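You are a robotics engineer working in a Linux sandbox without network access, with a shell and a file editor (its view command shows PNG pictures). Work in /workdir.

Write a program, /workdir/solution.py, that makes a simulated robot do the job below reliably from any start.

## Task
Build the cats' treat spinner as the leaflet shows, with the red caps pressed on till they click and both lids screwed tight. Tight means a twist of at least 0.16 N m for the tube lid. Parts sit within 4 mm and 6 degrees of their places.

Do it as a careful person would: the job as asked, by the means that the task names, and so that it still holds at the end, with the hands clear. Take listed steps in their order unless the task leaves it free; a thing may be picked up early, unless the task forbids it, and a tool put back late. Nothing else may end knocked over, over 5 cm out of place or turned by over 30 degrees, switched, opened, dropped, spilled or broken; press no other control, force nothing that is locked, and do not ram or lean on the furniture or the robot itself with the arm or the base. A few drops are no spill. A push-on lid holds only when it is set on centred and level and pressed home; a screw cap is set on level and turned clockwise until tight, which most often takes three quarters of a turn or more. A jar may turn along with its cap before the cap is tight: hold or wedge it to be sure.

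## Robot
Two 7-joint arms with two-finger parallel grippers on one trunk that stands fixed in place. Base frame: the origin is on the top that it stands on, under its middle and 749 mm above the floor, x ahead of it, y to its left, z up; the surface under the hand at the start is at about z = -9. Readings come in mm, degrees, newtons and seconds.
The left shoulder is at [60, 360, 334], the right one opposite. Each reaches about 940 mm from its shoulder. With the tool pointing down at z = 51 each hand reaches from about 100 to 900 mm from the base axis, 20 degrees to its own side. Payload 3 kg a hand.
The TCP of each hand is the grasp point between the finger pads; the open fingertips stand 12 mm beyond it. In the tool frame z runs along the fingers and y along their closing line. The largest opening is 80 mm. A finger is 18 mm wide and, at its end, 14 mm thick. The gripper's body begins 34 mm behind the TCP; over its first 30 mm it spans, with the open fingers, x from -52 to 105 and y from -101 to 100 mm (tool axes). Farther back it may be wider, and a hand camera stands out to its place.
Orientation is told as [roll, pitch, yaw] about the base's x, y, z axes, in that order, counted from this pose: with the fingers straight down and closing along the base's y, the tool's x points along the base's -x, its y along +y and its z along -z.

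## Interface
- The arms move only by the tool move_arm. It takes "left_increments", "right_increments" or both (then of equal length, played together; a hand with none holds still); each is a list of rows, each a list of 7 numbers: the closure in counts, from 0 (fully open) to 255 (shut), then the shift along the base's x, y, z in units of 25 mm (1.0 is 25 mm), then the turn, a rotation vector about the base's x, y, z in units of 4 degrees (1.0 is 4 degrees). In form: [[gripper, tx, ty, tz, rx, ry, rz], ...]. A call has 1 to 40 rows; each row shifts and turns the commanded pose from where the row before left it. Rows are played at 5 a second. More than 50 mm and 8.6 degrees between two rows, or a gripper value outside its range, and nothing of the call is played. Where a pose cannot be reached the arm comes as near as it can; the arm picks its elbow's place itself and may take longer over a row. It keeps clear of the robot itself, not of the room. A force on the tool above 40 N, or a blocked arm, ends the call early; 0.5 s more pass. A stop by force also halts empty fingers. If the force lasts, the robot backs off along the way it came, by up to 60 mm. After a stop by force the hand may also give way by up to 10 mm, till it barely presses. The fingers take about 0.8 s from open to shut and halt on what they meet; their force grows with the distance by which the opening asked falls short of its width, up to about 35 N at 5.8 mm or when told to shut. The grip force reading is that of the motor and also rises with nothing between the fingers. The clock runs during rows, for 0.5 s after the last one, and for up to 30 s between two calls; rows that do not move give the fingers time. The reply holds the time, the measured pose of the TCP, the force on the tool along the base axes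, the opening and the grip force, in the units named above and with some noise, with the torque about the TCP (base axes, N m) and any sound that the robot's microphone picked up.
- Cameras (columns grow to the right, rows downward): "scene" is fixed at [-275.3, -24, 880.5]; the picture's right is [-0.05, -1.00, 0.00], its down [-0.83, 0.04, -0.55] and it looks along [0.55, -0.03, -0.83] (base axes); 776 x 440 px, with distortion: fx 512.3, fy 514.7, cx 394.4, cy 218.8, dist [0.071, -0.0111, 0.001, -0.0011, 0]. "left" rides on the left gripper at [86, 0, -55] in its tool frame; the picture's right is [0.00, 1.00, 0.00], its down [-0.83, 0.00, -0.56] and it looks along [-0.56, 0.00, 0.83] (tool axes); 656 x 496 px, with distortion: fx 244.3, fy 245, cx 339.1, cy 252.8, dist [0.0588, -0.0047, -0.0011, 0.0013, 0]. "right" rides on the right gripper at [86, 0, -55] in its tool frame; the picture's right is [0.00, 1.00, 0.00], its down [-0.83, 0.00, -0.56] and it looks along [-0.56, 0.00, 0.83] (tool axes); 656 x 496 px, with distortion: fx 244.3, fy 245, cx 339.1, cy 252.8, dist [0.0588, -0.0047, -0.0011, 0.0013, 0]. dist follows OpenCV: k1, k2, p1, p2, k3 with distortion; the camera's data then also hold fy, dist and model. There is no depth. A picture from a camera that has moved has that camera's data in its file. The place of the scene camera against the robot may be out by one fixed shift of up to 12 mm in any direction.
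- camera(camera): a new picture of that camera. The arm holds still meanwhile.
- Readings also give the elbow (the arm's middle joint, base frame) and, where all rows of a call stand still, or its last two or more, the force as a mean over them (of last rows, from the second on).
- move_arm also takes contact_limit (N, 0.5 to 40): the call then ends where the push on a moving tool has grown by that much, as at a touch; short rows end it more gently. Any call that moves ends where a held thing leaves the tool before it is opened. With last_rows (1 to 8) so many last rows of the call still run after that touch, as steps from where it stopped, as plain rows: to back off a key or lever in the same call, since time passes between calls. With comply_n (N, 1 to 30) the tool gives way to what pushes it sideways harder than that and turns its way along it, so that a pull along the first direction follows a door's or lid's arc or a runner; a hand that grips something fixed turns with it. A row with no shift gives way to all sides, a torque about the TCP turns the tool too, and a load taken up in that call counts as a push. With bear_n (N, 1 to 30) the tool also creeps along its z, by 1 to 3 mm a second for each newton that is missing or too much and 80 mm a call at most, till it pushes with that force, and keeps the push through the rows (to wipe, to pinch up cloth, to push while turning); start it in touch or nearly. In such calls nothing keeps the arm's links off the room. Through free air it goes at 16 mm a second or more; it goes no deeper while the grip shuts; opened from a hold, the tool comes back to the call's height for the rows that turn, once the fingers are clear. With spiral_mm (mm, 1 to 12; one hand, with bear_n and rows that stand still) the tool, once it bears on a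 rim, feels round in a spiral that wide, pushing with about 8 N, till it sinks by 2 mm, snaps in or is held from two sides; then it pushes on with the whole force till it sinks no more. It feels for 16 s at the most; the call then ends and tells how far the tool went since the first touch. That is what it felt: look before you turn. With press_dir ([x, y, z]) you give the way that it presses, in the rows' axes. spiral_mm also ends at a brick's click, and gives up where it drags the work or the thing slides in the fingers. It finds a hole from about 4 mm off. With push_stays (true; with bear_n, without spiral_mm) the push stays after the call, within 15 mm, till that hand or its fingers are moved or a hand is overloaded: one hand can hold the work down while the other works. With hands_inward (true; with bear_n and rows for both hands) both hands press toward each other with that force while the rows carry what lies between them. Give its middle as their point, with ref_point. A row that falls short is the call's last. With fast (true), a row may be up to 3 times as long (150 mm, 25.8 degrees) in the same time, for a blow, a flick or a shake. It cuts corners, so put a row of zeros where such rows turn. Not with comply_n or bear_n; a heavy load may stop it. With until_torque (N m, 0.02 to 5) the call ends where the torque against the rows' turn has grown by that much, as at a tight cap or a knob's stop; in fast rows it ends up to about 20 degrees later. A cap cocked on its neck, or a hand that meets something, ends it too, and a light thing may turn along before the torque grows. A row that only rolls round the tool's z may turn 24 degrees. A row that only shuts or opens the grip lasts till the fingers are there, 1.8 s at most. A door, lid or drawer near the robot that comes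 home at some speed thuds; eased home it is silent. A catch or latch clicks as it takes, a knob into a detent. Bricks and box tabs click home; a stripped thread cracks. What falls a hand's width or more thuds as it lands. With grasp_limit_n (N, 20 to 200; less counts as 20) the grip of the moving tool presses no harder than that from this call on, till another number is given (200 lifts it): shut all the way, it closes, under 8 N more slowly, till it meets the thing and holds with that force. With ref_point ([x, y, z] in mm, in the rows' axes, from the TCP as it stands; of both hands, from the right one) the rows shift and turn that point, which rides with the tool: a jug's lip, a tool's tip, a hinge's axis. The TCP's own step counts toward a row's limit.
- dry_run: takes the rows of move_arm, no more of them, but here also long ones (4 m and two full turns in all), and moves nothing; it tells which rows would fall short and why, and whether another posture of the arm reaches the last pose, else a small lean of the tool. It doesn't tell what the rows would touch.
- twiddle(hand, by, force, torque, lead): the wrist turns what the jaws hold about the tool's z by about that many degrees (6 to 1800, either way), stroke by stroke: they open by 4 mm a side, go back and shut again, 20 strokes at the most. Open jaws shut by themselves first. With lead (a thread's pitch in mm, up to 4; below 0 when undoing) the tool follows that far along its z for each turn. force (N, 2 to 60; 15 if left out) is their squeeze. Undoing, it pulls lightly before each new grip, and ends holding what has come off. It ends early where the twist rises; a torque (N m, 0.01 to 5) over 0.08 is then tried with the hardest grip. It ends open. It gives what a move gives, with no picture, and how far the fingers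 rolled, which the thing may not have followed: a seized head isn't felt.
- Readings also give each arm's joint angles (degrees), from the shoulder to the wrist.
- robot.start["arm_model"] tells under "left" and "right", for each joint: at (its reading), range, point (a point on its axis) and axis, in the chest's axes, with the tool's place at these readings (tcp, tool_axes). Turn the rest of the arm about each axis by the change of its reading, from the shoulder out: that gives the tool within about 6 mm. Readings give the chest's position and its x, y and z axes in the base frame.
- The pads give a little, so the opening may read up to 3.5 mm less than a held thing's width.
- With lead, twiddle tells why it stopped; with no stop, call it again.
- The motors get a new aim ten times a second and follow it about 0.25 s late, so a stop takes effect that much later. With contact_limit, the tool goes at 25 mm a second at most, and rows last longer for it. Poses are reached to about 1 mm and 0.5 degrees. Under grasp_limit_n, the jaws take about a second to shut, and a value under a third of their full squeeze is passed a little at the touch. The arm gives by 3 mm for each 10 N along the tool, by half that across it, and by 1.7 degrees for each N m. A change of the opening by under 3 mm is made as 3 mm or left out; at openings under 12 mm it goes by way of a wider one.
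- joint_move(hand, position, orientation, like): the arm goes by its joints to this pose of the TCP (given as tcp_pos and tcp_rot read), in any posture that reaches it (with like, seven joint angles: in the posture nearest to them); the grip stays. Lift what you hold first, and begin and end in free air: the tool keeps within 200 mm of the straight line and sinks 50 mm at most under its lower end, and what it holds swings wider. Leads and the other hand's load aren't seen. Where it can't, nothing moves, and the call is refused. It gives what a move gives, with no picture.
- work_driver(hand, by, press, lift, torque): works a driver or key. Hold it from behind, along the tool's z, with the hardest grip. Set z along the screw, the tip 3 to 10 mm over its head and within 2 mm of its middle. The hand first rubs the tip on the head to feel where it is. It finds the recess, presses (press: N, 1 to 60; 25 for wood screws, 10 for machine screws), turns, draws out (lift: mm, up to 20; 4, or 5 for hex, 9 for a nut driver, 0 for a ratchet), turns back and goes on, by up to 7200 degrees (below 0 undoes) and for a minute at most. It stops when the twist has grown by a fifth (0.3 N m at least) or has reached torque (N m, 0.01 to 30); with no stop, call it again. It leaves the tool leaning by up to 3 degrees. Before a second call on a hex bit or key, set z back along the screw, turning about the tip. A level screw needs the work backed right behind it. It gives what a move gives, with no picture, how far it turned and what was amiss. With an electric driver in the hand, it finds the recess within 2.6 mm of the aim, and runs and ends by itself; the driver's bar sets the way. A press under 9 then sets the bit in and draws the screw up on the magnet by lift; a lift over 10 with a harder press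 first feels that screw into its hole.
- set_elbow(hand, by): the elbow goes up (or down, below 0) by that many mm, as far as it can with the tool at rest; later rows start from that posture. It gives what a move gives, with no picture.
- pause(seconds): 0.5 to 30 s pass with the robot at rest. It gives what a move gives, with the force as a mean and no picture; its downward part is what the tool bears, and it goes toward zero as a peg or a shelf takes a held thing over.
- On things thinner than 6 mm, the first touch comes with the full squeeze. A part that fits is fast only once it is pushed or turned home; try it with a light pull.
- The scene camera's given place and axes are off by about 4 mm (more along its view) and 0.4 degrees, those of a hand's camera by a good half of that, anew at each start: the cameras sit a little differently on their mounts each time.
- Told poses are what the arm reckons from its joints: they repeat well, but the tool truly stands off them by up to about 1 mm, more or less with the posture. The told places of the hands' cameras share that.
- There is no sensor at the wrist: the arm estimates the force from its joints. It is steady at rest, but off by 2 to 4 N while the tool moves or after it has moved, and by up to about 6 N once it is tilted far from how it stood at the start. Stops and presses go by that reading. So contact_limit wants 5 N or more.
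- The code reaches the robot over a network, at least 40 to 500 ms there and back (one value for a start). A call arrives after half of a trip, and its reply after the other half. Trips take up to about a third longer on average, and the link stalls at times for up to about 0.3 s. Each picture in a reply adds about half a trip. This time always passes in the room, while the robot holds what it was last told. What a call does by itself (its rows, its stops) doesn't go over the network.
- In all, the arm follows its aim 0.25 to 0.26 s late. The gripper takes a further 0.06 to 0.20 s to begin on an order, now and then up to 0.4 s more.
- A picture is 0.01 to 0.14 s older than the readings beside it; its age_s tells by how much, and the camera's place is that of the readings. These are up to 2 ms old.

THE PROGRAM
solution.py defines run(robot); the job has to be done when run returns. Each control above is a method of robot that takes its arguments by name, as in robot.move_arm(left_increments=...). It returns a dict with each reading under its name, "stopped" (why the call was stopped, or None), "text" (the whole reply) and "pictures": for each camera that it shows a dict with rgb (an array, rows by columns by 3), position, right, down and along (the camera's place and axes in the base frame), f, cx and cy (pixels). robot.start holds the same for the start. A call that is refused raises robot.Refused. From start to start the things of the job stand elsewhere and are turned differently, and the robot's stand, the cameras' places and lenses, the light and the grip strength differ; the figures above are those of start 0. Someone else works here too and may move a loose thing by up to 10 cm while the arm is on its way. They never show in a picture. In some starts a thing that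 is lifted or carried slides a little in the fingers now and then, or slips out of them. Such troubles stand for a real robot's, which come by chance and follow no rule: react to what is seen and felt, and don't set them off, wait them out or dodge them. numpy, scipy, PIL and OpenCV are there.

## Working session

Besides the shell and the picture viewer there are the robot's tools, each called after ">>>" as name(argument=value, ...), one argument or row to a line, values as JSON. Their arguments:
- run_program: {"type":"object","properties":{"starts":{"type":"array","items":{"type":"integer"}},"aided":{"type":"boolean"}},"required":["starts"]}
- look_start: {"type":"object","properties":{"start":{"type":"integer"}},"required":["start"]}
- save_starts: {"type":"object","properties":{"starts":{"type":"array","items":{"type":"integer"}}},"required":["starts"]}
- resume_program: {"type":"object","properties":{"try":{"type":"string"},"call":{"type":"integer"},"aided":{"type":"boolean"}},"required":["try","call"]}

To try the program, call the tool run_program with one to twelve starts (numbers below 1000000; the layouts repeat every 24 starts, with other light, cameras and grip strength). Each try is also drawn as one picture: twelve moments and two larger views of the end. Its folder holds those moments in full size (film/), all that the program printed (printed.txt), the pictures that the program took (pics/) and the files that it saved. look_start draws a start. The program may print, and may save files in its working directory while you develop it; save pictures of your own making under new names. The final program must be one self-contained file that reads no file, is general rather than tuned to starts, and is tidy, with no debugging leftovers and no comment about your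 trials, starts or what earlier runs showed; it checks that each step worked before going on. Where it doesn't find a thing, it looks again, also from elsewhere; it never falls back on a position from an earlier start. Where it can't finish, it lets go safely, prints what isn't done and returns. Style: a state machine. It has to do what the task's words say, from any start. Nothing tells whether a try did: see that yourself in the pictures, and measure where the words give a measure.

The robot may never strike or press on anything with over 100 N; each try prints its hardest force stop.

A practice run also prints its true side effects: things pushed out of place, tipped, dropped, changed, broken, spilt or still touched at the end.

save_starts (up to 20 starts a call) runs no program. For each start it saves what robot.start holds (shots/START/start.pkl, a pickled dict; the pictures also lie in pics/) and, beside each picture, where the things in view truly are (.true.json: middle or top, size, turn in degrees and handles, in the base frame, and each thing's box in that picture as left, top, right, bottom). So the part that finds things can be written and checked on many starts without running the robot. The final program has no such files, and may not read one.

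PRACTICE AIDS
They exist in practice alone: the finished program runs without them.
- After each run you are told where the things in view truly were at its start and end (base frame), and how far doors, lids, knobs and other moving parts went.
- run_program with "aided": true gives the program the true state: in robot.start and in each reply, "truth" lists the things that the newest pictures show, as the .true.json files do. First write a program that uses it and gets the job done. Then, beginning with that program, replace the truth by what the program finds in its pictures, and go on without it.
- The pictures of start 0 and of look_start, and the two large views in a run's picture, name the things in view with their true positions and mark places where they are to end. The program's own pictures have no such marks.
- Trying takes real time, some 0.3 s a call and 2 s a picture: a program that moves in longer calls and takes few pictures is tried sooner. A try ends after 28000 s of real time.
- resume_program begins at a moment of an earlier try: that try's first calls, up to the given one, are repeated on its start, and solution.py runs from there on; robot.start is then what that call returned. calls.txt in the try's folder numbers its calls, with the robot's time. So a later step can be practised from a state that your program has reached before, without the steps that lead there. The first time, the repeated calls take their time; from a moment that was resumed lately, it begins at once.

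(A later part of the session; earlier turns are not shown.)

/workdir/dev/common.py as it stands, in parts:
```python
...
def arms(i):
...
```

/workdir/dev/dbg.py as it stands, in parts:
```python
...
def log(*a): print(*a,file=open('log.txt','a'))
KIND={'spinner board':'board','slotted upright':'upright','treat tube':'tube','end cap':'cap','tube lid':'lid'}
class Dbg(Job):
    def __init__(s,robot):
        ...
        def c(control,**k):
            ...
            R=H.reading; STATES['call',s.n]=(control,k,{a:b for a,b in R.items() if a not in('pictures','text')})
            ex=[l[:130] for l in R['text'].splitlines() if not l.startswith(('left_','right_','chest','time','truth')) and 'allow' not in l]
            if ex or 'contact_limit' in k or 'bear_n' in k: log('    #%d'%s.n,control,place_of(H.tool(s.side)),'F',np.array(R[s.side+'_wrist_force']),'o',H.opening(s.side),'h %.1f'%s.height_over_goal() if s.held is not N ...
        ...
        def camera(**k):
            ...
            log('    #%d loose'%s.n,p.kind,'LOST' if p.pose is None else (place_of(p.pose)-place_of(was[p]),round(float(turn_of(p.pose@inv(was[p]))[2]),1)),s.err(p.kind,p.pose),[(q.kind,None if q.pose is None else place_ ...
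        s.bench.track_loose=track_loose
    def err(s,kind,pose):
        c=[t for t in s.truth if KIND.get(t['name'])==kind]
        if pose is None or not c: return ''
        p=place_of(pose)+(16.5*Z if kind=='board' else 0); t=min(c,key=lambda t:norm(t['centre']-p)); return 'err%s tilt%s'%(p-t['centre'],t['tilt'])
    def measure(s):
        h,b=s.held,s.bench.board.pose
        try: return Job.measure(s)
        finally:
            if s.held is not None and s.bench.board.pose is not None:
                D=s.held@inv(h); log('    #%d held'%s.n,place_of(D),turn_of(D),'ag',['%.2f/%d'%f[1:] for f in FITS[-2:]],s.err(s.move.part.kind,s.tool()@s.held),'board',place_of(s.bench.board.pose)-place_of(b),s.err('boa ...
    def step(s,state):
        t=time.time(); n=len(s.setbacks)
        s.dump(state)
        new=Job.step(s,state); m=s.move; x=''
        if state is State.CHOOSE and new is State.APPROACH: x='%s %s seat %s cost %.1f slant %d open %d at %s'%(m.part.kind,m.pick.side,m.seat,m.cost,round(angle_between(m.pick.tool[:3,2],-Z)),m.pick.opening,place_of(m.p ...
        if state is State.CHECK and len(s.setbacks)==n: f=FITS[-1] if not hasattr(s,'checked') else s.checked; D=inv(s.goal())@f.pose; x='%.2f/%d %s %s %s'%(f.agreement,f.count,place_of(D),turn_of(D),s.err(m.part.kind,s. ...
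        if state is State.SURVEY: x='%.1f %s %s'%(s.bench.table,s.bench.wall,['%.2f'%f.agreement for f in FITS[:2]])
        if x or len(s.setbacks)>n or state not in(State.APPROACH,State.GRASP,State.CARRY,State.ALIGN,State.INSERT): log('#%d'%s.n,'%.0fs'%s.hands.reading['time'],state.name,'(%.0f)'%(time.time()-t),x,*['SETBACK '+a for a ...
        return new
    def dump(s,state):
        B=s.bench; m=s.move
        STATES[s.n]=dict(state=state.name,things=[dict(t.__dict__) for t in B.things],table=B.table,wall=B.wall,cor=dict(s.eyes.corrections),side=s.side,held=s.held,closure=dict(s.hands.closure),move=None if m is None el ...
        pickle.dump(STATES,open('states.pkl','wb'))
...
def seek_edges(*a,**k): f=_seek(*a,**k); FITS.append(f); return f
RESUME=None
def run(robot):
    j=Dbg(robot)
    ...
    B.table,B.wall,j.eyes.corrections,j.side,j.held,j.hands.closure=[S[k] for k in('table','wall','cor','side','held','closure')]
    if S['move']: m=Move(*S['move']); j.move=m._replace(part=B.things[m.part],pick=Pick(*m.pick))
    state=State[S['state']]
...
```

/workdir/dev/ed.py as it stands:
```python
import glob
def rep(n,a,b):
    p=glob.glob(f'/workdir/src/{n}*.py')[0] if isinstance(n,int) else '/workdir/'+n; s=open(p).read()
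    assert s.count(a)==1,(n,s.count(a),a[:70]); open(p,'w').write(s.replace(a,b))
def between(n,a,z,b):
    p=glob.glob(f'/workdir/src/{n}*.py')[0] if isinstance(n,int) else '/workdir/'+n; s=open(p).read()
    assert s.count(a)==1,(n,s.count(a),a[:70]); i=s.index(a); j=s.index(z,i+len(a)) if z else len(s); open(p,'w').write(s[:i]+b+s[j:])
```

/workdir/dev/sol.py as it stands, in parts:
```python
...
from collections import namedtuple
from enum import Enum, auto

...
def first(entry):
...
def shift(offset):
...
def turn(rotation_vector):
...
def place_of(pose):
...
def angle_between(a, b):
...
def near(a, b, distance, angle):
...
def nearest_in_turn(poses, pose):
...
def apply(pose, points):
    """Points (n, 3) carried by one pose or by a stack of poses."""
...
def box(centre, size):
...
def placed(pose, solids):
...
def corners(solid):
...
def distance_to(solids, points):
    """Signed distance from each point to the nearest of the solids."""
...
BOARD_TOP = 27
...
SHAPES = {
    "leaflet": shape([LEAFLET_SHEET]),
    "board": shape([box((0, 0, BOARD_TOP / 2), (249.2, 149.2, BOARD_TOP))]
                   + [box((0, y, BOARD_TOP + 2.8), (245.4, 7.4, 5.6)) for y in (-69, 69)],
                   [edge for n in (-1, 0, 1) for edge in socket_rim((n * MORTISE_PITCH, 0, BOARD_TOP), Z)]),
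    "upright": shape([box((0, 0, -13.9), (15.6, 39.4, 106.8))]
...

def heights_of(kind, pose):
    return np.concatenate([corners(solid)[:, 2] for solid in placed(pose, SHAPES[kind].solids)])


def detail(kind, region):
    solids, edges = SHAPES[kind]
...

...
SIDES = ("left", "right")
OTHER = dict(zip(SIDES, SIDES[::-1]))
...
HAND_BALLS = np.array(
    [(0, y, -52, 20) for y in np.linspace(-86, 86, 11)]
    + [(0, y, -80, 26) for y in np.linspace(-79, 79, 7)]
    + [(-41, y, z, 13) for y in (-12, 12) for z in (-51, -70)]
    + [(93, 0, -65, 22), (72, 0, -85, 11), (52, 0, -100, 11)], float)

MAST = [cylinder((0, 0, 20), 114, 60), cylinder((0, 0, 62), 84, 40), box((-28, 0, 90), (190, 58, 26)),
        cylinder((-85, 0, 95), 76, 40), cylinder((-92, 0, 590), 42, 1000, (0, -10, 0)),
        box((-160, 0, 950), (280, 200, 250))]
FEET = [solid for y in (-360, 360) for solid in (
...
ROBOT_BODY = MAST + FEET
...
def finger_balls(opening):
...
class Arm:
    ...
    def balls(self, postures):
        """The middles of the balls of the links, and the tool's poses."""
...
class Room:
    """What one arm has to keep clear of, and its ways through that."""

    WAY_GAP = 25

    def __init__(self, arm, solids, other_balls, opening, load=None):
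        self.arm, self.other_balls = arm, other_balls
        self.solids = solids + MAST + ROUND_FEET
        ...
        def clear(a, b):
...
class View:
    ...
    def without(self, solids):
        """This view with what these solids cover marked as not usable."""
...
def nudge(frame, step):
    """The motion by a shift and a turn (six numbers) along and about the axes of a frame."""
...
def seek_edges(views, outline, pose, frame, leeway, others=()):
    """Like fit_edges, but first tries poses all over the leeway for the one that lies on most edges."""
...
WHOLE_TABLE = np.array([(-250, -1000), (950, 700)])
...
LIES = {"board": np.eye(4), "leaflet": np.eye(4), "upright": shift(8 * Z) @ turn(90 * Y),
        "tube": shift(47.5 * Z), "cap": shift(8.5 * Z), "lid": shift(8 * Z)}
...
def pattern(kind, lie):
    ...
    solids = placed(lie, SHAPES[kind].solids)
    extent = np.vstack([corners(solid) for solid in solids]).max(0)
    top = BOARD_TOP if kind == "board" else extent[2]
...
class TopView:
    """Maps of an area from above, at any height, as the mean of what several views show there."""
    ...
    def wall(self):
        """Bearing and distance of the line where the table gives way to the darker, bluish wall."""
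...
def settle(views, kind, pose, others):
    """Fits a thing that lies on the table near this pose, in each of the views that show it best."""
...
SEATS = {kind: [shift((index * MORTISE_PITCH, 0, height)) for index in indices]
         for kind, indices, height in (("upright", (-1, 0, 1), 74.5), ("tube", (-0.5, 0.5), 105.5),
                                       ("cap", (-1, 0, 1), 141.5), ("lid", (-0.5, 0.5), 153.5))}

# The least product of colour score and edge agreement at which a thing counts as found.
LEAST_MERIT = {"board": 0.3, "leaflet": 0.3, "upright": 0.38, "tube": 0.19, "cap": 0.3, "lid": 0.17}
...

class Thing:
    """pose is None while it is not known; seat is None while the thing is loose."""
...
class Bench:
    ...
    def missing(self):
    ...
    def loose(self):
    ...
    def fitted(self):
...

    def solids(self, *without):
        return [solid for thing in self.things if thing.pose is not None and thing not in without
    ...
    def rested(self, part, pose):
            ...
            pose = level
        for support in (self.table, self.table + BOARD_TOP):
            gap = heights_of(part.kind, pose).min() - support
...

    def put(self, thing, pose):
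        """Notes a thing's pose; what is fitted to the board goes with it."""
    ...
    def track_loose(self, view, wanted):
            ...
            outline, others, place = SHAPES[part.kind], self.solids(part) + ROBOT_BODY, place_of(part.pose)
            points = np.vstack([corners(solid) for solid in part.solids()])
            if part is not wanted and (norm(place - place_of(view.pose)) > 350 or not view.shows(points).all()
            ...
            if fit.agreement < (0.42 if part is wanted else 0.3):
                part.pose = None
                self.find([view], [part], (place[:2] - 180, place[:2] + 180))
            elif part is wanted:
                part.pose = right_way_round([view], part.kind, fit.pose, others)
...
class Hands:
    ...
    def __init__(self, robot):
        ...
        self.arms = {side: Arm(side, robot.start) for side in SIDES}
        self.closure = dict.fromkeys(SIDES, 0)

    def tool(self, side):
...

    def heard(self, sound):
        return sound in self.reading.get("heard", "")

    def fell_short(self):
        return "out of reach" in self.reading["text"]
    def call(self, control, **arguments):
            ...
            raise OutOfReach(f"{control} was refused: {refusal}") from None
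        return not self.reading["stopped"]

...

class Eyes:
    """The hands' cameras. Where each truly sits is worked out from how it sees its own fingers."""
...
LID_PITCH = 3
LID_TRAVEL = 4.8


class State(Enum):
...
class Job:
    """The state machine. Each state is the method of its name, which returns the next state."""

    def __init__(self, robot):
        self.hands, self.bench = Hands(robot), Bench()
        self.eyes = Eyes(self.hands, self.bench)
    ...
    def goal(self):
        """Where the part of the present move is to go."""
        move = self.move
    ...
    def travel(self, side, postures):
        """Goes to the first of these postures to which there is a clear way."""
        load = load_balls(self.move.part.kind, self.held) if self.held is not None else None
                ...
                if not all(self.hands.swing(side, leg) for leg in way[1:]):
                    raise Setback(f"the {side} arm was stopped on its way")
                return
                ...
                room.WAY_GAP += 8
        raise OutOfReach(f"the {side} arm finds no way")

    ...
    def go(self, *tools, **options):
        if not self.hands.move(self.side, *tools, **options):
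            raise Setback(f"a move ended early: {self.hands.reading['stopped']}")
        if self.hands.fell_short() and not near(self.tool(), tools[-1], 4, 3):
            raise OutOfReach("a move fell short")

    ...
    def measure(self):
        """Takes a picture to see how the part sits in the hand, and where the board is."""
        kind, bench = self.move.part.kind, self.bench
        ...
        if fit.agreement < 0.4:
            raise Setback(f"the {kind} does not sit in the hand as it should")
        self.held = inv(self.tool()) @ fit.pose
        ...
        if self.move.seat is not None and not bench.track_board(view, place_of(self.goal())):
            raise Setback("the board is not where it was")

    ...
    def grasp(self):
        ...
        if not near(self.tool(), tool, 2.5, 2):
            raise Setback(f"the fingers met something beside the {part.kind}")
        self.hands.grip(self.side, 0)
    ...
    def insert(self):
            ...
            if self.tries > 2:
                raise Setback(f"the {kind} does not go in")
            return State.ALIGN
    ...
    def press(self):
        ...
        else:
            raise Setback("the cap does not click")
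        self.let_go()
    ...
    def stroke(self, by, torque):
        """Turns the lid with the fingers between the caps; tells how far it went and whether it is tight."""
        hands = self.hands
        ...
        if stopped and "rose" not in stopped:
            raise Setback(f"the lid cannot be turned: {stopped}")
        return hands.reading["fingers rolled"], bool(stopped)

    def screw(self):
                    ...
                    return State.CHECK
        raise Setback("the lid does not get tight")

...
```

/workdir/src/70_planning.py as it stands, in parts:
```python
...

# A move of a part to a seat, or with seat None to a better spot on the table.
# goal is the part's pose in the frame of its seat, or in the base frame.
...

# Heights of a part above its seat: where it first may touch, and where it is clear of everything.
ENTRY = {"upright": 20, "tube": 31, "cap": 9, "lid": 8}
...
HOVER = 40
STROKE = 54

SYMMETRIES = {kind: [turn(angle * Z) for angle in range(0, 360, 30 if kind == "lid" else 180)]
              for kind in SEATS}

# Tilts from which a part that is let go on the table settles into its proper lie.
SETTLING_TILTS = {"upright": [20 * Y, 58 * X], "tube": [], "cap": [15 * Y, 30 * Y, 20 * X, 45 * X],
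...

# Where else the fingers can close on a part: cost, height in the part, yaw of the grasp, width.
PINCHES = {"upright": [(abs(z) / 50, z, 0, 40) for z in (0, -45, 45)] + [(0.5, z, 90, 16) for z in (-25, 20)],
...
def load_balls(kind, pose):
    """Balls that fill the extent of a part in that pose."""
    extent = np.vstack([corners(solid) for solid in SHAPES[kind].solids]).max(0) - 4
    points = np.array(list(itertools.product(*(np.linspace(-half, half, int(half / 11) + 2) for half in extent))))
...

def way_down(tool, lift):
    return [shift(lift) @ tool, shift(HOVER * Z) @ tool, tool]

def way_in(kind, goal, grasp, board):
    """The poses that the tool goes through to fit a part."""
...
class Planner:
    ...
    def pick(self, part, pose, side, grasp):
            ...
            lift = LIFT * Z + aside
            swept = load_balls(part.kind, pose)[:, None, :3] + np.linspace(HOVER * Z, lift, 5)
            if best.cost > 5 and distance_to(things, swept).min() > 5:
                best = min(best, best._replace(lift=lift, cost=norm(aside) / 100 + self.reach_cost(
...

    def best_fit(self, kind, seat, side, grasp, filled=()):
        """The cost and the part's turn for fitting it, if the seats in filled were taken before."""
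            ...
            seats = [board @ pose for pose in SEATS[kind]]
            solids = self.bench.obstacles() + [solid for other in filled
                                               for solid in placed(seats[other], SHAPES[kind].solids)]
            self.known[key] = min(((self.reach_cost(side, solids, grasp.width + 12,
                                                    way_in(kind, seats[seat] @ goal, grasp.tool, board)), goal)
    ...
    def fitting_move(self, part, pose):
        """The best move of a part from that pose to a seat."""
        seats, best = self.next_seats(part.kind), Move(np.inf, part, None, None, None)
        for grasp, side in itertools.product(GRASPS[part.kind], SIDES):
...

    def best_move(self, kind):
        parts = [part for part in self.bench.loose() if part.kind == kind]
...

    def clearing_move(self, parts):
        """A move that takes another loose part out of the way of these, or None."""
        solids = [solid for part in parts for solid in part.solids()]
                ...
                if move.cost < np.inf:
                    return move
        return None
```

```bash
cd /workdir/dev && cat > e.py <<'E'
from ed import *
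# ---- bench
between(55,'        for support in (self.table','    def put(','''        lowest = min(corners_of(part.kind, pose), key=lambda corner: corner[2])
        over_board = distance_to(self.board.solids(), np.array([*lowest[:2], self.table + 5])) < 0
        gap = lowest[2] - self.table - BOARD_TOP * over_board
        return shift(-gap * Z) @ pose if -5 < gap < 2.5 else pose

    def review(self, views):
        """Forgets the poses of those loose things that the views do not show where they were."""
        for thing in self.loose() + [self.board] * (self.board.pose is not None):
            fit = settle(views, thing.kind, thing.pose, self.solids(thing) + ROBOT_BODY)
            if (fit.agreement < 0.35 or norm(place_of(fit.pose) - place_of(thing.pose)) > 5
                    or angle_between(fit.pose[:3, 2], thing.pose[:3, 2]) > 6):
                thing.pose = None

    def seat_under(self, part):
        """The open seat in which a loose part happens to sit, or None."""
        for seat in self.open_seats(part.kind):
            if sits_at(part.kind, part.pose, self.board.pose @ SEATS[part.kind][seat]):
                return seat
        return None

''')
between(20,'def heights_of','def detail','''def corners_of(kind, pose):
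    return np.vstack([corners(solid) for solid in placed(pose, SHAPES[kind].solids)])


def heights_of(kind, pose):
    return corners_of(kind, pose)[:, 2]


''')
s='''SYMMETRIES = {kind: [turn(angle * Z) for angle in range(0, 360, 30 if kind == "lid" else 180)]
              for kind in SEATS}

'''
rep(70,s,''); rep(55,'# The least product',s+'''LID_TRAVEL = 4.8

# The least product''')
rep(55,'class Thing:','''def sits_at(kind, pose, seat):
    """Whether a part is in its seat, but for being pressed or screwed home."""
    if kind == "lid":
        x, y, z = place_of(inv(seat) @ pose)
        return np.hypot(x, y) < 3 and -LID_TRAVEL - 3 < z < 2.5 and angle_between(pose[:3, 2], Z) < 5
    return any(near(pose @ symmetry, seat, 4, 7) for symmetry in SYMMETRIES[kind])


class Thing:''')
rep(55,'points = np.vstack([corners(solid) for solid in part.solids()])','points = corners_of(part.kind, part.pose)')
rep(55,'''                part.pose = None
                self.find([view], [part], (place[:2] - 180, place[:2] + 180))
''','''                lay_as_usual = self.lies_as_usual(part)
                part.pose = None
                if lay_as_usual:
                    self.find([view], [part], (place[:2] - 180, place[:2] + 180))
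''')
rep(55,'    def solids(self, *without):','''    def lies_as_usual(self, part):
        lie = LIES[part.kind]
        return (abs(place_of(part.pose)[2] - self.table - place_of(lie)[2]) < 3
                and abs(angle_between(part.pose[:3, 2], Z) - angle_between(lie[:3, 2], Z)) < 7)

    def solids(self, *without):''')
rep(50,'extent = np.vstack([corners(solid) for solid in solids]).max(0)','extent = corners_of(kind, lie).max(0)')
rep(70,'np.vstack([corners(solid) for solid in SHAPES[kind].solids]).max(0) - 4','corners_of(kind, np.eye(4)).max(0) - 4')
# ---- hands
rep(60,'''        self.closure = dict.fromkeys(SIDES, 0)
''','''        self.closure, self.sounds = dict.fromkeys(SIDES, 0), ""
''')
between(60,'    def heard(self','    def fell_short','')
rep(60,'''        return not self.reading["stopped"]''','''        self.sounds += str(self.reading.get("heard", ""))
        return not self.reading["stopped"]''')
rep(30,'\n\nMAST = [','''
HAND_BULK = [box((30, 0, -72), (175, 212, 82)), box((0, 0, -10), (24, 136, 46))]

MAST = [''')
# ---- planning
between(70,'# A move of a part to a seat','# Heights of a part','''# A move of a part to a seat, to the other hand (which takes it with the pick "take"), or else to a
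# better spot on the table. goal is the part's pose in the frame of its seat, or in the base frame.
Move = namedtuple("Move", "cost part pick seat goal take", defaults=[None] * 5)
NO_MOVE = Move(np.inf)

''')
rep(70,'STROKE = 54\n','STROKE = 54\nMEETING_PLACE = (400, 0, 300)\n')
import re
p='/workdir/src/70_planning.py'; s=open(p).read().replace('Move(np.inf, part, None, None, None)','NO_MOVE'); open(p,'w').write(s)
rep(70,'# Where else the fingers can','''# The grasps with which one hand takes a part that the other holds upside down.
TAKING_GRASPS = {**GRASPS, "upright": [], "cap": GRASPS["cap"] + top_grasps(6, 22.5, (90,))}

# Where else the fingers can''')
rep(70,'def way_in(','''def way_ahead(tool):
    return [tool @ shift(-80 * Z), tool]


def way_in(''')
rep(70,'''            swept = load_balls(part.kind, pose)[:, None, :3] + np.linspace(HOVER * Z, lift, 5)
            if best.cost > 5 and distance_to(things, swept).min() > 5:''','''            swept = apply(pose, SHAPES[part.kind].edges.points)[:, None] + np.linspace(HOVER * Z, lift, 5)
            if best.cost > 5 and distance_to(things, swept).min() > (5 if aside.any() else -1):''')
rep(70,'''            solids = self.bench.obstacles() + [solid for other in filled
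                                               for solid in placed(seats[other], SHAPES[kind].solids)]
''','''            solids = self.bench.obstacles(*self.strays(kind))
            solids += [solid for other in filled for solid in placed(seats[other], SHAPES[kind].solids)]
''')
rep(70,'    def best_fit(','''    def strays(self, kind):
        """The loose parts of a kind that lie on the spinner or against it."""
        built = [solid for thing in [self.bench.board] + self.bench.fitted() for solid in thing.solids()]
        return [part for part in self.bench.loose() if part.kind == kind and not self.bench.lies_as_usual(part)
                and distance_to(built, apply(part.pose, SHAPES[kind].edges.points)).min() < 8]

    def best_fit(''')
between(70,'    def best_move(','    def clearing_move','''    def passing_move(self, part, picks):
        """The best move that passes a part, taken with one of these picks, to the other hand."""
        kind, solids, best = part.kind, self.bench.obstacles(part), NO_MOVE
        for pick, grasp, symmetry in itertools.product(picks, TAKING_GRASPS[kind], SYMMETRIES[kind]):
            take = Pick(grasp.cost, OTHER[pick.side], symmetry @ grasp.tool, grasp.width, grasp.width + 16, None)
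            apart = angle_between(pick.tool[:3, 2], take.tool[:3, 2])
            cost = 5 + 0.5 * (pick.cost + take.cost) + (180 - apart) / 30 + 3 * abs(pick.tool[:3, 1] @ take.tool[:3, 1])
            if apart < 130 or cost + 0.5 > best.cost or gap_between_hands(pick, take) < 2.5:
                continue
            for roll in range(0, 360, 45):
                tool = shift(MEETING_PLACE) @ turn((90 if take.side == "left" else -90) * X) @ turn(roll * Z)
                goal = tool @ inv(take.tool)
                reach = sum(self.reach_cost(hand.side, solids, hand.opening, way_ahead(goal @ hand.tool))
                            for hand in (pick, take))
                best = min(best, Move(cost + 0.4 * reach, part, pick, None, goal, take), key=first)
        return best

    def move_of(self, parts):
        """The best move of one of these parts."""
        best = min([NO_MOVE] + [self.fitting_move(part, part.pose) for part in parts], key=first)
        for part in parts:
            if best.cost > self.EASY:
                picks = self.picks(part, any_grasps(part.kind, part.pose))
                turning = sorted(picks, key=lambda pick: pick.cost + 12 * (LIES[part.kind] @ pick.tool)[2, 2])
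                picks = picks[:6] + turning[:6] * (not self.bench.lies_as_usual(part))
                best = min(best, self.passing_move(part, picks), key=first)
                if best.cost > 11 or best.take is None:
                    best = min(best, self.laying_move(part, picks), key=first)
                if best.cost > self.EASY and not any(pick.cost < 6 for pick in picks):
                    best = min(best, self.drawing_move(part), key=first)
        return best

    def best_move(self, kind):
        parts = [part for part in self.bench.loose() if part.kind == kind]
        for plan, chosen in ((self.move_of, self.strays(kind)), (self.move_of, parts), (self.clearing_move, parts)):
            move = plan(chosen)
            if move.cost < np.inf:
                break
        return move

    def move_from_hand(self, part, pick, due):
        """The best move of a part that is held already; to a seat only if that is due."""
        best = NO_MOVE
        for symmetry in SYMMETRIES[part.kind] if due else ():
            grasp = Grasp(0, inv(symmetry) @ pick.tool, pick.width)
            if any(near(grasp.tool, usual.tool, 12, 20) for usual in GRASPS[part.kind]):
                seats = self.next_seats(part.kind)
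                for seat in seats:
                    cost, goal = self.best_fit(part.kind, seat, pick.side, grasp)
                    cost += seats[seat] - min(seats.values())
                    best = min(best, Move(cost, part, pick, seat, goal @ inv(symmetry)), key=first)
        for plan in (self.laying_move, self.passing_move):
            if best.cost > 20:
                best = min(best, plan(part, [pick]), key=first)
        return best

''')
rep(70,'way of these, or None."""','way of these."""')
rep(70,'''                    return move
        return None''','''                    return move
        return NO_MOVE''')
rep(70,'def way_down(','''def gap_between_hands(*picks):
    """The least gap between two hands that are at the same part."""
    one, other = (np.vstack([HAND_BALLS, finger_balls(pick.width), finger_balls(pick.width + 16)]) for pick in picks)
    apart = norm(apply(picks[0].tool, one[:, :3])[:, None] - apply(picks[1].tool, other[:, :3]), axis=2)
    return (apart - one[:, 3:] - other[:, 3]).min()


def way_down(''')
E
python e.py
cat > /workdir/src/80_job.py <<'E'
# ---------------------------------------------------------------- the job

# Poses (position, yaw, pitch) from which the hands' cameras cover the table between them.
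LOOKOUTS = {"right": [((350, -330, 430), -15, 10), ((380, -520, 430), -50, 20),
                      ((380, -150, 430), 50, 20), ((270, -110, 400), 110, 25)],
            "left": [((350, 170, 440), 35, 15), ((380, 60, 430), -30, 10), ((250, 110, 400), -110, 25)]}
MOST_SETBACKS = 20
MOST_MOVES = 60
LID_TORQUE = 0.3
LID_PITCH = 3
STEP_NAMES = {"upright": "uprights set in the board", "tube": "tubes hung in the slots",
              "cap": "caps clicked on", "lid": "lids screwed tight"}


class State(Enum):
    SURVEY = auto()
    SEARCH = auto()
    CHOOSE = auto()
    APPROACH = auto()
    DRAW = auto()
    GRASP = auto()
    CARRY = auto()
    HAND_OVER = auto()
    REPLAN = auto()
    LAY_DOWN = auto()
    ALIGN = auto()
    INSERT = auto()
    PRESS = auto()
    SCREW = auto()
    CHECK = auto()
    RECOVER = auto()
    PUT_AWAY = auto()
    FINISH = auto()
    DONE = auto()


class Job:
    """The state machine. Each state is the method of its name, which returns the next state.

    side is the hand at work, move what it is doing, and held the pose of the part in its tool frame.
    """

    def __init__(self, robot):
        self.hands, self.bench = Hands(robot), Bench()
        self.eyes = Eyes(self.hands, self.bench)
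        self.side, self.move, self.held = "right", None, None
        self.views, self.lost_at = [], []
        self.setbacks, self.moves, self.tries = [], 0, 0
        self.aim, self.failures = None, []
        self.random = np.random.default_rng(0)

    def run(self):
        state = State.SURVEY
        while state is not State.DONE:
            state = self.step(state)

    def step(self, state):
        try:
            return getattr(self, state.name.lower())()
        except Setback as setback:
            self.setbacks.append(str(setback))
            if self.aim is not None:
                self.failures.append((20 if isinstance(setback, OutOfReach) else 1, *self.aim))
            return State.RECOVER

    # ---- helpers

    def tool(self):
        return self.hands.tool(self.side)

    def planner(self):
        return Planner(self.bench, self.hands.arms, self.failures)

    def goal(self):
        """Where the part of the present move is to go."""
        move = self.move
        if move.seat is None:
            return move.goal
        return self.bench.board.pose @ SEATS[move.part.kind][move.seat] @ move.goal

    def tool_over_goal(self, height=0):
        return shift(height * Z) @ self.goal() @ inv(self.held)

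    def height_over_goal(self):
        return (place_of(self.tool() @ self.held) - place_of(self.goal()))[2]

    def room(self, side, solids, load=None):
        other = OTHER[side]
        other_balls = self.hands.arms[other].balls(self.hands.posture(other))[0][0]
        return Room(self.hands.arms[side], solids, other_balls, self.hands.opening(side), load)

    def postures_along(self, side, tools, *without):
        """A few different postures in which the arm can go through these poses, the best first."""
        self.aim = side, tools[-1]
        postures, costs = self.room(side, self.bench.obstacles(*without)).postures_along(tools)
        chosen = []
        for posture in postures[np.argsort(costs + norm(postures - self.hands.posture(side), axis=1) / 200)]:
            if all(np.abs(posture - other).max() > 15 for other in chosen):
                chosen.append(posture)
        return chosen[:4]

    def travel(self, side, postures):
        """Goes to the first of these postures to which there is a clear way."""
        solids = self.bench.obstacles(floor=TRAVEL_HEIGHT) + placed(self.hands.tool(OTHER[side]), HAND_BULK)
        if self.held is None:
            room = self.room(side, solids)
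        elif side == self.side:
            room = self.room(side, solids, load_balls(self.move.part.kind, self.held))
        else:
            room = self.room(side, solids + placed(self.tool() @ self.held, SHAPES[self.move.part.kind].solids))
        for posture in postures * 2:
            way = room.way(self.hands.posture(side), posture, self.random)
            if way is None:
                continue
            try:
                if not all(self.hands.swing(side, leg) for leg in way[1:]):
                    raise Setback(f"the {side} arm was stopped on its way")
                return
            except OutOfReach:
                room.way_gap += 8
        raise OutOfReach(f"the {side} arm finds no way")

    def park(self, side):
        if np.abs(self.hands.posture(side) - PARKED).max() > 15:
            self.travel(side, [PARKED])

    def use(self, side):
        self.park(OTHER[side])
        self.side = side

    def go(self, *tools, side=None, **options):
        side = side or self.side
        if not self.hands.move(side, *tools, **options):
            raise Setback(f"a move ended early: {self.hands.reading['stopped']}")
        if self.hands.fell_short() and not near(self.hands.tool(side), tools[-1], 4, 3):
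            raise OutOfReach("a move fell short")

    def holds(self):
        return self.held is not None and self.hands.opening(self.side) > 10

    def check_hold(self):
        if abs(self.hands.opening(self.side) - self.move.pick.width) > 6:
            raise Setback(f"the {self.move.part.kind} is not held as it should be")

    def let_go(self):
        self.move.part.pose, self.held = self.tool() @ self.held, None
        self.hands.grip(self.side, self.hands.opening(self.side) + 12)

    def measure(self):
        """Takes a picture to see how the part sits in the hand, and where the board is."""
        kind, bench = self.move.part.kind, self.bench
        view = self.eyes.look(self.side)
        self.check_hold()
        fit = fit_in_hand(view, kind, self.tool(), self.held)
        if fit.agreement < 0.45:
            raise Setback(f"the {kind} does not sit in the hand as it should")
        self.held = inv(self.tool()) @ fit.pose
        view = view.without(placed(fit.pose, SHAPES[kind].solids))
        if self.move.seat is not None and not bench.track_board(view, place_of(self.goal())):
            raise Setback("the board is not where it was")

    def look_round(self):
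        """Views of the whole table; from somewhat different places each time after the first."""
        hands, views, spread = self.hands, [], np.array([30, 30, 15, 0, 0, 20]) * bool(self.views)
        for side, lookouts in LOOKOUTS.items():
            self.use(side)
            hands.grip(side, 80)
            shots = []
            for position, yaw, pitch in lookouts:
                change = nudge(shift(position), self.random.uniform(-1, 1, 6) * spread)
                with suppress(OutOfReach):
                    self.travel(side, self.postures_along(side, [change @ tool_at(position, yaw, pitch)]))
                    shots.append(self.eyes.shoot(side))
            if shots and side not in self.eyes.corrections:
                self.eyes.calibrate(side, shots)
            views += [self.eyes.view(side, *shot) for shot in shots]
        if not views:
            raise Setback("the table cannot be looked over")
        return views

    def look_at(self, spot):
        """Close views of a spot from as many sides as the hands can get to."""
        views = {}
        for side in (self.side, OTHER[self.side]):
            for yaw, (height, aside) in itertools.product(range(-150, 180, 60), ((125, 50), (205, 20), (230, 150))):
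                tool = tool_at(spot + height * Z, yaw) @ shift(aside * X)
                if yaw not in views and self.planner().reach_cost(
                        side, self.bench.obstacles(), 80, [tool, shift(-20 * Z) @ tool]) < 8:
                    self.use(side)
                    self.hands.grip(side, 80)
                    with suppress(OutOfReach):
                        self.travel(side, self.postures_along(side, [tool]))
                        views[yaw] = self.eyes.look(side)
        return list(views.values())

    # ---- states

    def survey(self):
        hands, bench = self.hands, self.bench
        for side in SIDES:
            x, _, z = place_of(hands.tool(side))
            if z < 380 and bench.wall is None:
                hands.move_by(side, (np.clip(430 - x, -120, 0), 0, 420 - z))
        self.views = self.look_round()
        bench.review(self.views)
        bench.find(self.views, [thing for thing in bench.missing() if not self.moves or thing not in bench.parts])
        bench.wall = bench.wall or TopView(self.views, bench.table, *WHOLE_TABLE, 6).wall()
        if bench.board.pose is None or bench.leaflet.pose is None or bench.wall is None:
            raise Setback("the board or what stands round it is not found")
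        return State.SEARCH

    def search(self):
        bench = self.bench
        for part in bench.missing():
            for spot in [*itertools.islice(bench.likely_spots(self.views, part), 3), *self.lost_at]:
                bench.find_fallen(self.views, self.look_at(spot), part, spot)
                if part.pose is not None:
                    break
        if bench.missing():
            raise Setback(f"a {bench.missing()[0].kind} is not found")
        return State.CHOOSE

    def choose(self):
        bench = self.bench
        if bench.missing():
            return State.SURVEY
        for part in bench.loose():
            if part.kind in ("upright", "tube") and bench.seat_under(part) is not None:
                bench.fit(part, bench.seat_under(part), part.pose)
        if bench.due() is None or self.moves >= MOST_MOVES:
            return State.FINISH
        self.begin(self.planner().best_move(bench.due()))
        return State.APPROACH

    def begin(self, move):
        if move.cost == np.inf:
            raise Setback(f"there is no way to move the next {self.bench.due()}")
        self.move, self.moves, self.tries, self.hands.sounds = move, self.moves + 1, 0, ""

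    def approach(self):
        move, part = self.move, self.move.part
        planned = part.pose @ move.pick.tool
        self.use(move.pick.side)
        self.hands.grip(self.side, move.pick.opening)
        self.travel(self.side, self.postures_along(self.side, way_down(planned, move.pick.lift), part))
        for height in (LIFT, HOVER):
            if height < LIFT:
                self.go(shift(height * Z) @ part.pose @ move.pick.tool, step=15)
            self.bench.track_loose(self.eyes.look(self.side), part)
            if part.pose is None or not near(part.pose @ move.pick.tool, planned, 8, 8):
                self.go(shift(move.pick.lift) @ planned)
                return State.CHOOSE
        return State.GRASP if move.pick.width else State.DRAW

    def draw(self):
        move, part = self.move, self.move.part
        tool = part.pose @ move.pick.tool
        self.go(shift(8 * Z) @ tool, step=5, contact_limit=10)
        self.hands.move(self.side, shift(-4 * Z) @ tool, step=1.5, contact_limit=6)
        self.go(shift((place_of(move.goal) - place_of(part.pose)) * (1, 1, 0)) @ self.tool(),
                step=5, bear_n=6, press_dir=[0, 0, -1])
        part.pose = move.goal
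        self.go(shift(LIFT * Z) @ self.tool())
        return State.CHOOSE

    def grasp(self):
        move, part = self.move, self.move.part
        tool, seated = part.pose @ move.pick.tool, move.seat is not None and move.seat == self.bench.seat_under(part)
        self.hands.move(self.side, shift(30 * Z) @ tool, tool, step=5, contact_limit=10)
        if not near(self.tool(), tool, 2.5, 2):
            raise Setback(f"the fingers met something beside the {part.kind}")
        if seated and part.kind == "lid":
            return State.SCREW
        self.hands.grip(self.side, 0)
        self.held, part.pose = inv(self.tool()) @ part.pose, None
        self.check_hold()
        if seated:
            return State.PRESS
        self.go(*way_down(tool, move.pick.lift)[1::-1], step=15)
        self.check_hold()
        return State.CARRY

    def carry(self):
        move = self.move
        if move.seat is not None:
            then, tools = State.ALIGN, way_in(move.part.kind, self.goal(), inv(self.held), self.bench.board.pose)
        elif move.take is not None:
            then, tools = State.HAND_OVER, way_ahead(self.tool_over_goal())
        else:
            then, tools = State.LAY_DOWN, way_down(self.tool_over_goal(), LIFT * Z)
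        self.travel(self.side, self.postures_along(self.side, tools))
        planned = self.held
        self.measure()
        return then if near(inv(self.held), inv(planned), 6, 6) else State.REPLAN

    def hand_over(self):
        hands, giver, take = self.hands, self.side, self.move.take
        self.go(self.tool_over_goal())
        hands.grip(take.side, take.opening)
        self.travel(take.side, self.postures_along(take.side, way_ahead(self.goal() @ take.tool)))
        self.measure()
        pose = self.tool() @ self.held
        self.go(*way_ahead(pose @ take.tool), side=take.side, step=5, contact_limit=10)
        hands.grip(take.side, 0)
        if abs(hands.opening(take.side) - take.width) > 6:
            raise Setback(f"the {take.side} hand does not get hold of the {self.move.part.kind}")
        hands.grip(giver, self.move.pick.width + 12)
        self.side, self.held, self.move = take.side, inv(hands.tool(take.side)) @ pose, self.move._replace(pick=take)
        self.go(way_ahead(hands.tool(giver))[0], side=giver, step=15)
        self.check_hold()
        return State.REPLAN

    def replan(self):
        move = self.move
        self.park(OTHER[self.side])
        pick = move.pick._replace(cost=0, tool=inv(self.held), width=self.hands.opening(self.side))
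        self.begin(self.planner().move_from_hand(move.part, pick, move.part.kind == self.bench.due() and not self.tries))
        return State.CARRY

    def lay_down(self):
        bench, part = self.bench, self.move.part
        self.go(self.tool_over_goal(20), step=15)
        self.hands.move(self.side, self.tool_over_goal(-0.5), step=2, contact_limit=7)
        self.check_hold()
        self.let_go()
        self.go(shift(LIFT * Z) @ self.tool())
        if not bench.lies_as_usual(part):
            spot, part.pose = place_of(part.pose), None
            bench.find_fallen([], self.look_at(spot), part, spot)
        return State.CHOOSE

    def align(self):
        height = ENTRY[self.move.part.kind] + 7
        self.hands.move(self.side, self.tool_over_goal(self.height_over_goal()))
        for _ in range(3):
            self.go(self.tool_over_goal(height), step=5, contact_limit=9)
            self.measure()
            if near(self.tool(), self.tool_over_goal(height), 1.5, 1):
                break
        return State.INSERT

    def insert(self):
        hands, kind = self.hands, self.move.part.kind
        self.go(self.tool_over_goal(ENTRY[kind] + 3), step=2)
        hands.move(self.side, self.tool_over_goal(ENTRY[kind] + 1), self.tool_over_goal(-1), step=2, contact_limit=7)
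        if self.height_over_goal() > 4:
            self.check_hold()
            hands.move(self.side, rest=10, bear_n=10, spiral_mm=3, press_dir=[0, 0, -1])
        self.check_hold()
        if self.height_over_goal() > 4 and "snap" not in hands.sounds:
            self.tries += 1
            if self.tries > 2:
                raise Setback(f"the {kind} does not go in")
            return State.ALIGN
        if kind == "cap":
            return State.PRESS
        self.let_go()
        return State.SCREW if kind == "lid" else State.CHECK

    def press(self):
        for depth in (5, 3, 2, 1):
            if "snap" not in self.hands.sounds:
                self.hands.move_by(self.side, -depth * Z, step=1)
        if "snap" not in self.hands.sounds:
            raise Setback("the cap does not click")
        self.let_go()
        return State.CHECK

    def stroke(self, by, torque):
        """Turns the lid with the fingers between the caps; tells how far it went and whether it is tight."""
        hands = self.hands
        middle = nearest_in_turn(screwing_poses(self.goal(), self.bench.board.pose), self.tool())
        self.go(middle @ turn(-by / 2 * Z))
        hands.call("twiddle", hand=self.side, by=by, force=30, torque=torque, lead=LID_PITCH)
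        stopped = hands.reading["stopped"]
        if stopped and "rose" not in stopped:
            raise Setback(f"the lid cannot be turned: {stopped}")
        return hands.reading["fingers rolled"], bool(stopped)

    def screw(self):
        for _ in range(30):
            if self.stroke(STROKE, LID_TORQUE)[1]:
                rolled, tight = self.stroke(STROKE, 1.2 * LID_TORQUE)
                if tight and rolled < 35:
                    return State.CHECK
        raise Setback("the lid does not get tight")

    def check(self):
        part, seat = self.move.part, self.goal()
        goal = seat @ shift(-LID_TRAVEL * Z) if part.kind == "lid" else seat
        self.go(shift(60 * Z) @ self.tool(), step=15)
        view = self.eyes.look(self.side)
        fit = max((seek_edges([view], SHAPES[part.kind], goal @ turn(angle * Z), goal, (2, 2, 3, 2, 1, 8),
                              self.bench.solids(part)) for angle in range(0, 120 if part.kind == "lid" else 1, 15)),
                  key=lambda fit: fit.agreement)
        seen_home = (fit.agreement > 0.5 and sits_at(part.kind, fit.pose, seat)
                     and place_of(fit.pose)[2] < place_of(goal)[2] + 2.5)
        if not seen_home and "snap" not in self.hands.sounds:
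            part.pose = None
            raise Setback(f"the {part.kind} is not seen in its seat")
        self.bench.fit(part, self.move.seat, fit.pose if part.kind == "lid" else goal)
        self.go(shift(40 * Z) @ self.tool())
        return State.CHOOSE

    def recover(self):
        """Gets the hands free; a part that is still held is then laid down, and all else looked for anew."""
        hands, other = self.hands, OTHER[self.side]
        with suppress(Setback):
            if near(self.tool(), hands.tool(other), 90, 181):
                hands.grip(other, max(hands.opening(other), 50) + 12)
                hands.move(other, way_ahead(hands.tool(other))[0], step=15)
        with suppress(Setback):
            if self.held is not None and not self.holds():
                self.held, self.lost_at = None, [np.array([*place_of(self.tool())[:2], self.bench.table + 40])]
            hands.move_by(self.side, np.clip(250 - place_of(self.tool())[2], 10, 130) * Z, step=10)
        if len(self.setbacks) >= MOST_SETBACKS:
            return State.PUT_AWAY if self.held is not None else State.FINISH
        if self.held is None:
            return State.SURVEY
        return State.PUT_AWAY

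    def put_away(self):
        return State.FINISH

    def finish(self):
        for side in (self.side, OTHER[self.side]):
            with suppress(Setback):
                self.park(side)
        for kind, name in STEP_NAMES.items():
            if self.bench.open_seats(kind):
                print(f"Not done: {len(self.bench.open_seats(kind))} of the {len(SEATS[kind])} {name}.")
        if self.bench.due() is not None and self.setbacks:
            print(f"The last setback: {self.setbacks[-1]}.")
        return State.DONE


def run(robot):
    Job(robot).run()
E
```

```text
(no output)
```

```bash
cd /workdir/dev && cat > e.py <<'E'
from ed import *
rep(10,'from enum','from contextlib import suppress\nfrom enum')
p='/workdir/src/30_arm.py'; s=open(p).read().replace('    WAY_GAP = 25\n\n','').replace('WAY_GAP','way_gap').replace('self.arm, self.other_balls = arm, other_balls','self.arm, self.other_balls, self.way_gap = arm, other_balls, 25'); open(p,'w').write(s)
rep(55,'    def lies_as_usual','''    def due(self):
        """The kind of part to fit next, or None when all are fitted."""
        return next((kind for kind in SEATS if self.open_seats(kind)), None)

    def lies_as_usual''')
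rep(65,'class Eyes:','''def fit_in_hand(view, kind, tool, held):
    """Fits a held part, which may have slid or turned between the fingers."""
    def fit_from(x, z, pitch):
        pose = tool @ shift((x, 0, z)) @ turn(pitch * Y) @ held
        return seek_edges([view], SHAPES[kind], pose, tool, (4, 0.3, 4, 0.5, 6, 0.5))

    fit = fit_from(0, 0, 0)
    if fit.agreement > 0.75:
        return fit
    slid = max(itertools.starmap(fit_from, itertools.product((-7, 0, 7), (-7, 0, 7), (-12, 0, 12))),
               key=lambda other: other.agreement)
    return slid if slid.agreement > fit.agreement + 0.1 else fit


class Eyes:''')
rep(70,'''        seats, best = self.next_seats(part.kind), NO_MOVE
''','''        under = self.bench.seat_under(part) if pose is part.pose else None
        seats, best = self.next_seats(part.kind) if under is None else {under: 0}, NO_MOVE
''')
rep(80,'    PUT_AWAY = auto()\n','')
rep(80,'''        self.setbacks, self.moves, self.tries = [], 0, 0
''','''        self.setbacks, self.setbacks_at_grasp, self.moves, self.tries = [], 0, 0, 0
''')
between(80,'        if fit.agreement < 0.45:','    def look_round','''        if fit.agreement >= 0.45:
            self.held = inv(self.tool()) @ fit.pose
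        elif self.move.seat is not None or self.move.take is not None:
            raise Setback(f"the {kind} does not sit in the hand as it should")
        view = view.without(placed(fit.pose, SHAPES[kind].solids))
        if self.move.seat is not None and not bench.track_board(view, place_of(self.goal())):
            bench.find([view], [bench.board])
            raise Setback("the board is not where it was")

''')
rep(80,'''        self.held, part.pose = inv(self.tool()) @ part.pose, None
        self.check_hold()
''','''        if abs(self.hands.opening(self.side) - move.pick.width) > 6:
            self.hands.grip(self.side, move.pick.opening)
            raise Setback(f"the fingers do not get hold of the {part.kind}")
        self.held, part.pose, self.setbacks_at_grasp = inv(self.tool()) @ part.pose, None, len(self.setbacks)
''')
rep(80,'''        self.begin(self.planner().move_from_hand(move.part, pick, move.part.kind == self.bench.due() and not self.tries))
''','''        may_fit = (move.part.kind == self.bench.due() and not self.exhausted()
                   and len(self.setbacks) < self.setbacks_at_grasp + 2)
        self.begin(self.planner().move_from_hand(move.part, pick, may_fit))
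''')
rep(80,'    def planner(self):','''    def exhausted(self):
        return len(self.setbacks) >= MOST_SETBACKS or self.moves >= MOST_MOVES

    def planner(self):''')
rep(80,'''        if bench.missing():
            return State.SURVEY
        for part in bench.loose():''','''        if self.exhausted():
            return State.FINISH
        if bench.missing():
            return State.SURVEY
        for part in bench.loose():''')
rep(80,' is None or self.moves >= MOST_MOVES:',' is None:')
rep(80,'''        self.go(self.tool_over_goal(20), step=15)
        self.hands.move(self.side, self.tool_over_goal(-0.5), step=2, contact_limit=7)
''','''        self.go(self.tool_over_goal(HOVER), step=15)
        if self.hands.move(self.side, self.tool_over_goal(10), step=5, contact_limit=8):
            self.hands.move(self.side, self.tool_over_goal(-0.5), step=2, contact_limit=7)
''')
rep(80,'''        if not bench.lies_as_usual(part):
''','''        if len(self.setbacks) > self.setbacks_at_grasp and not self.exhausted():
            return State.SURVEY
        if not bench.lies_as_usual(part):
''')
rep(80,'''        return then if near(inv(self.held), inv(planned), 6, 6) else State.REPLAN''','''        return then if near(inv(self.held), inv(planned), 6, 8) or self.exhausted() else State.REPLAN''')
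between(80,'    def recover(self):','        for side in (self.side, OTHER[self.side]):\n            with','''    def recover(self):
        """Gets the hands away from each other and from the work."""
        hands, other = self.hands, OTHER[self.side]
        with suppress(Setback):
            if norm(place_of(self.tool()) - place_of(hands.tool(other))) < 70:
                hands.grip(other, 66)
                hands.move(other, way_ahead(hands.tool(other))[0], step=15)
            hands.move_by(self.side, np.clip(280 - place_of(self.tool())[2], 10, 130) * Z, step=10)
        if self.held is not None and not self.holds():
            self.held, self.lost_at = None, [np.array([*place_of(self.tool())[:2], self.bench.table + 40])]
        if self.held is None:
            return State.FINISH if self.exhausted() else State.SURVEY
        return State.REPLAN if len(self.setbacks) < self.setbacks_at_grasp + 6 else State.FINISH

    def finish(self):
        with suppress(Setback):
            if self.holds():
                self.hands.move_by(self.side, (self.bench.table + 14 - place_of(self.tool())[2]) * Z, contact_limit=7)
                self.let_go()
                self.hands.move_by(self.side, LIFT * Z)
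''')
# dbg
rep('dev/dbg.py','''if state is State.CHOOSE and new is State.APPROACH: x=''','''if (state,new) in((State.CHOOSE,State.APPROACH),(State.REPLAN,State.CARRY)): x=''')
rep('dev/dbg.py',"place_of(m.part.pose))+(","m.part.pose is not None and place_of(m.part.pose))+(")
rep('dev/dbg.py',"f=FITS[-1] if not hasattr(s,'checked') else s.checked;","f=max(FITS[-8 if m.part.kind=='lid' else -1:],key=lambda f:f.agreement);")
rep('dev/dbg.py',"state is State.CHECK and len(s.setbacks)==n","state is State.CHECK")
rep('dev/dbg.py',"'chest','time','truth'","'chest','time','truth','head'")
rep('dev/dbg.py',"pick=tuple(m.pick)))","pick=tuple(m.pick),take=m.take and tuple(m.take))),moves=s.moves,lost_at=s.lost_at,failures=list(s.failures)")
rep('dev/dbg.py',"pick=Pick(*m.pick))","pick=Pick(*m.pick),take=m.take and Pick(*m.take))\n    j.moves,j.lost_at=S.get('moves',1),S.get('lost_at',[])")
rep('dev/dbg.py',"        s.bench.track_loose=track_loose\n","""        s.bench.track_loose=track_loose
        ff=s.bench.find_fallen; rv=s.bench.review
        def find_fallen(a,b,p,spot):
            FREE.clear(); ff(a,b,p,spot); log('    #%d NOTE fallen'%s.n,p.kind,'spot',np.rint(spot),len(b),'views',p.pose is not None and (place_of(p.pose),round(angle_between(p.pose[:3,2],Z)),np.rint(place_of(inv(s.bench.board.pose)@p.pose))),s.err(p.kind,p.pose),['%.2f/%d'%f[1:] for f in sorted(FREE,key=lambda f:(.4-f[1])*f[2])[:1]])
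        def review(v):
            m=s.bench.missing(); rv(v); m=[t.kind for t in s.bench.missing() if t not in m]
            if m: log('    NOTE review forgot',m)
        s.bench.find_fallen,s.bench.review=find_fallen,review
    def finish(s):
        r=Job.finish(s); s.hands.robot.camera(camera='scene'); b=[t for t in s.truth if KIND.get(t['name'])=='board']
        log('FINAL fitted',len(s.bench.fitted()),'setbacks',len(s.setbacks),'moves',s.moves)
        if b:
            P=shift(b[0]['centre']-16.5*Z)@turn(b[0]['yaw']*Z); o=[]
            for t in s.truth:
                k=KIND.get(t['name'])
                if k in SEATS:
                    p=apply(inv(P),np.array([t['centre']],float))[0]+(k=='lid')*4.8*Z; o.append('%s %.1f/%d/%d'%(k[0],min(norm(p-place_of(q)) for q in SEATS[k]),t['tilt'],0 if k=='lid' else (t['yaw']-b[0]['yaw']+45)%90-45))
            log('FINAL truth',*o)
        return r
""")
rep('dev/dbg.py',"RESUME=None\n","""FREE=[];_free=fit_freely
def fit_freely(*a): f=_free(*a); FREE.append(f); return f
RESUME=None
""")
E
python e.py
cat > drop.py <<'E'

# test harness: opens the fingers at a random moment of a carry
P_DROP={'upright':.25,'tube':.35,'cap':.45,'lid':.5}
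class Dbg(Dbg):
    def drop(s,way):
        H=s.hands; H.closure[s.side]=int(255*(1-(H.opening(s.side)+8)/80)); H.move_by(s.side,way,step=max(norm(way)/3,1)); H.grip(s.side,0); raise Setback('INJECTED drop at %s'%np.rint(place_of(s.tool())))
    def carry(s):
        r=s.__dict__.setdefault('rng',np.random.default_rng(int(abs(place_of(s.bench.board.pose)[0])*1000))); s.late=False
        if not hasattr(s.move.part,'dropped') and r.random()<P_DROP[s.move.part.kind]:
            s.move.part.dropped=1; u=r.random()
            if u<.15: s.drop(20*Z)
            elif u<.7:
                H=s.hands; sw=H.swing
                def swing(side,q):
                    del H.swing; a=H.posture(side); b=a+r.uniform(.2,.95)*(q-a); sw(side,b); d=place_of(H.arms[side].tool(q))-place_of(s.tool()); s.drop(d*min(1,50/norm(d)))
                H.swing=swing
            else: s.late=True
        return Job.carry(s)
    def align(s):
        if s.late:
            k=s.move.part.kind; s.go(s.tool_over_goal(s.rng.uniform(ENTRY[k]+10,CLEAR[k]))); s.drop(np.array([*s.rng.normal(0,2,2),-3]))
        return Job.align(s)
E
sed -i 's/|NOTE"/|NOTE|FINAL"/; s/|thud|pop/|pop/' S
./build.sh dev/dbg.py dev/drop.py; python -m pyflakes sol.py 2>/dev/null; export OMP_NUM_THREADS=1; python t10.py 0 1 | tail -5; python t11.py 0 | tail -14
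```

```text
0 T -0.5 b(1.2 0) l(8.2 -2) u(1.0 0) u(1.8 0) u(1.7 0) t(1.2 0) t(0.2 0) c(2.5 0) c(2.3 0) c(2.9 0) l(1.1 0) l(1.9 -2) t 18
1 T 0.1 b(0.7 0) l(1.8 -2) u(2.4 0) u(0.9 0) u(0.1 0) t(1.0 1) t(2.2 2) c(1.1 -2) c(1.3 0) c(0.7 0) l(1.8 -2) l(0.4 0) t 20
0 uR0:1.6 uR1:1.7 uR~:7.1 uR2:1.2 tL1:1.1 tR>:4.1 tL0:0.5 cL1:0.5 cL2:1.3 cR~:7.2 cL0:5.6 lL1:0.4 lL0:1.0 t66
```

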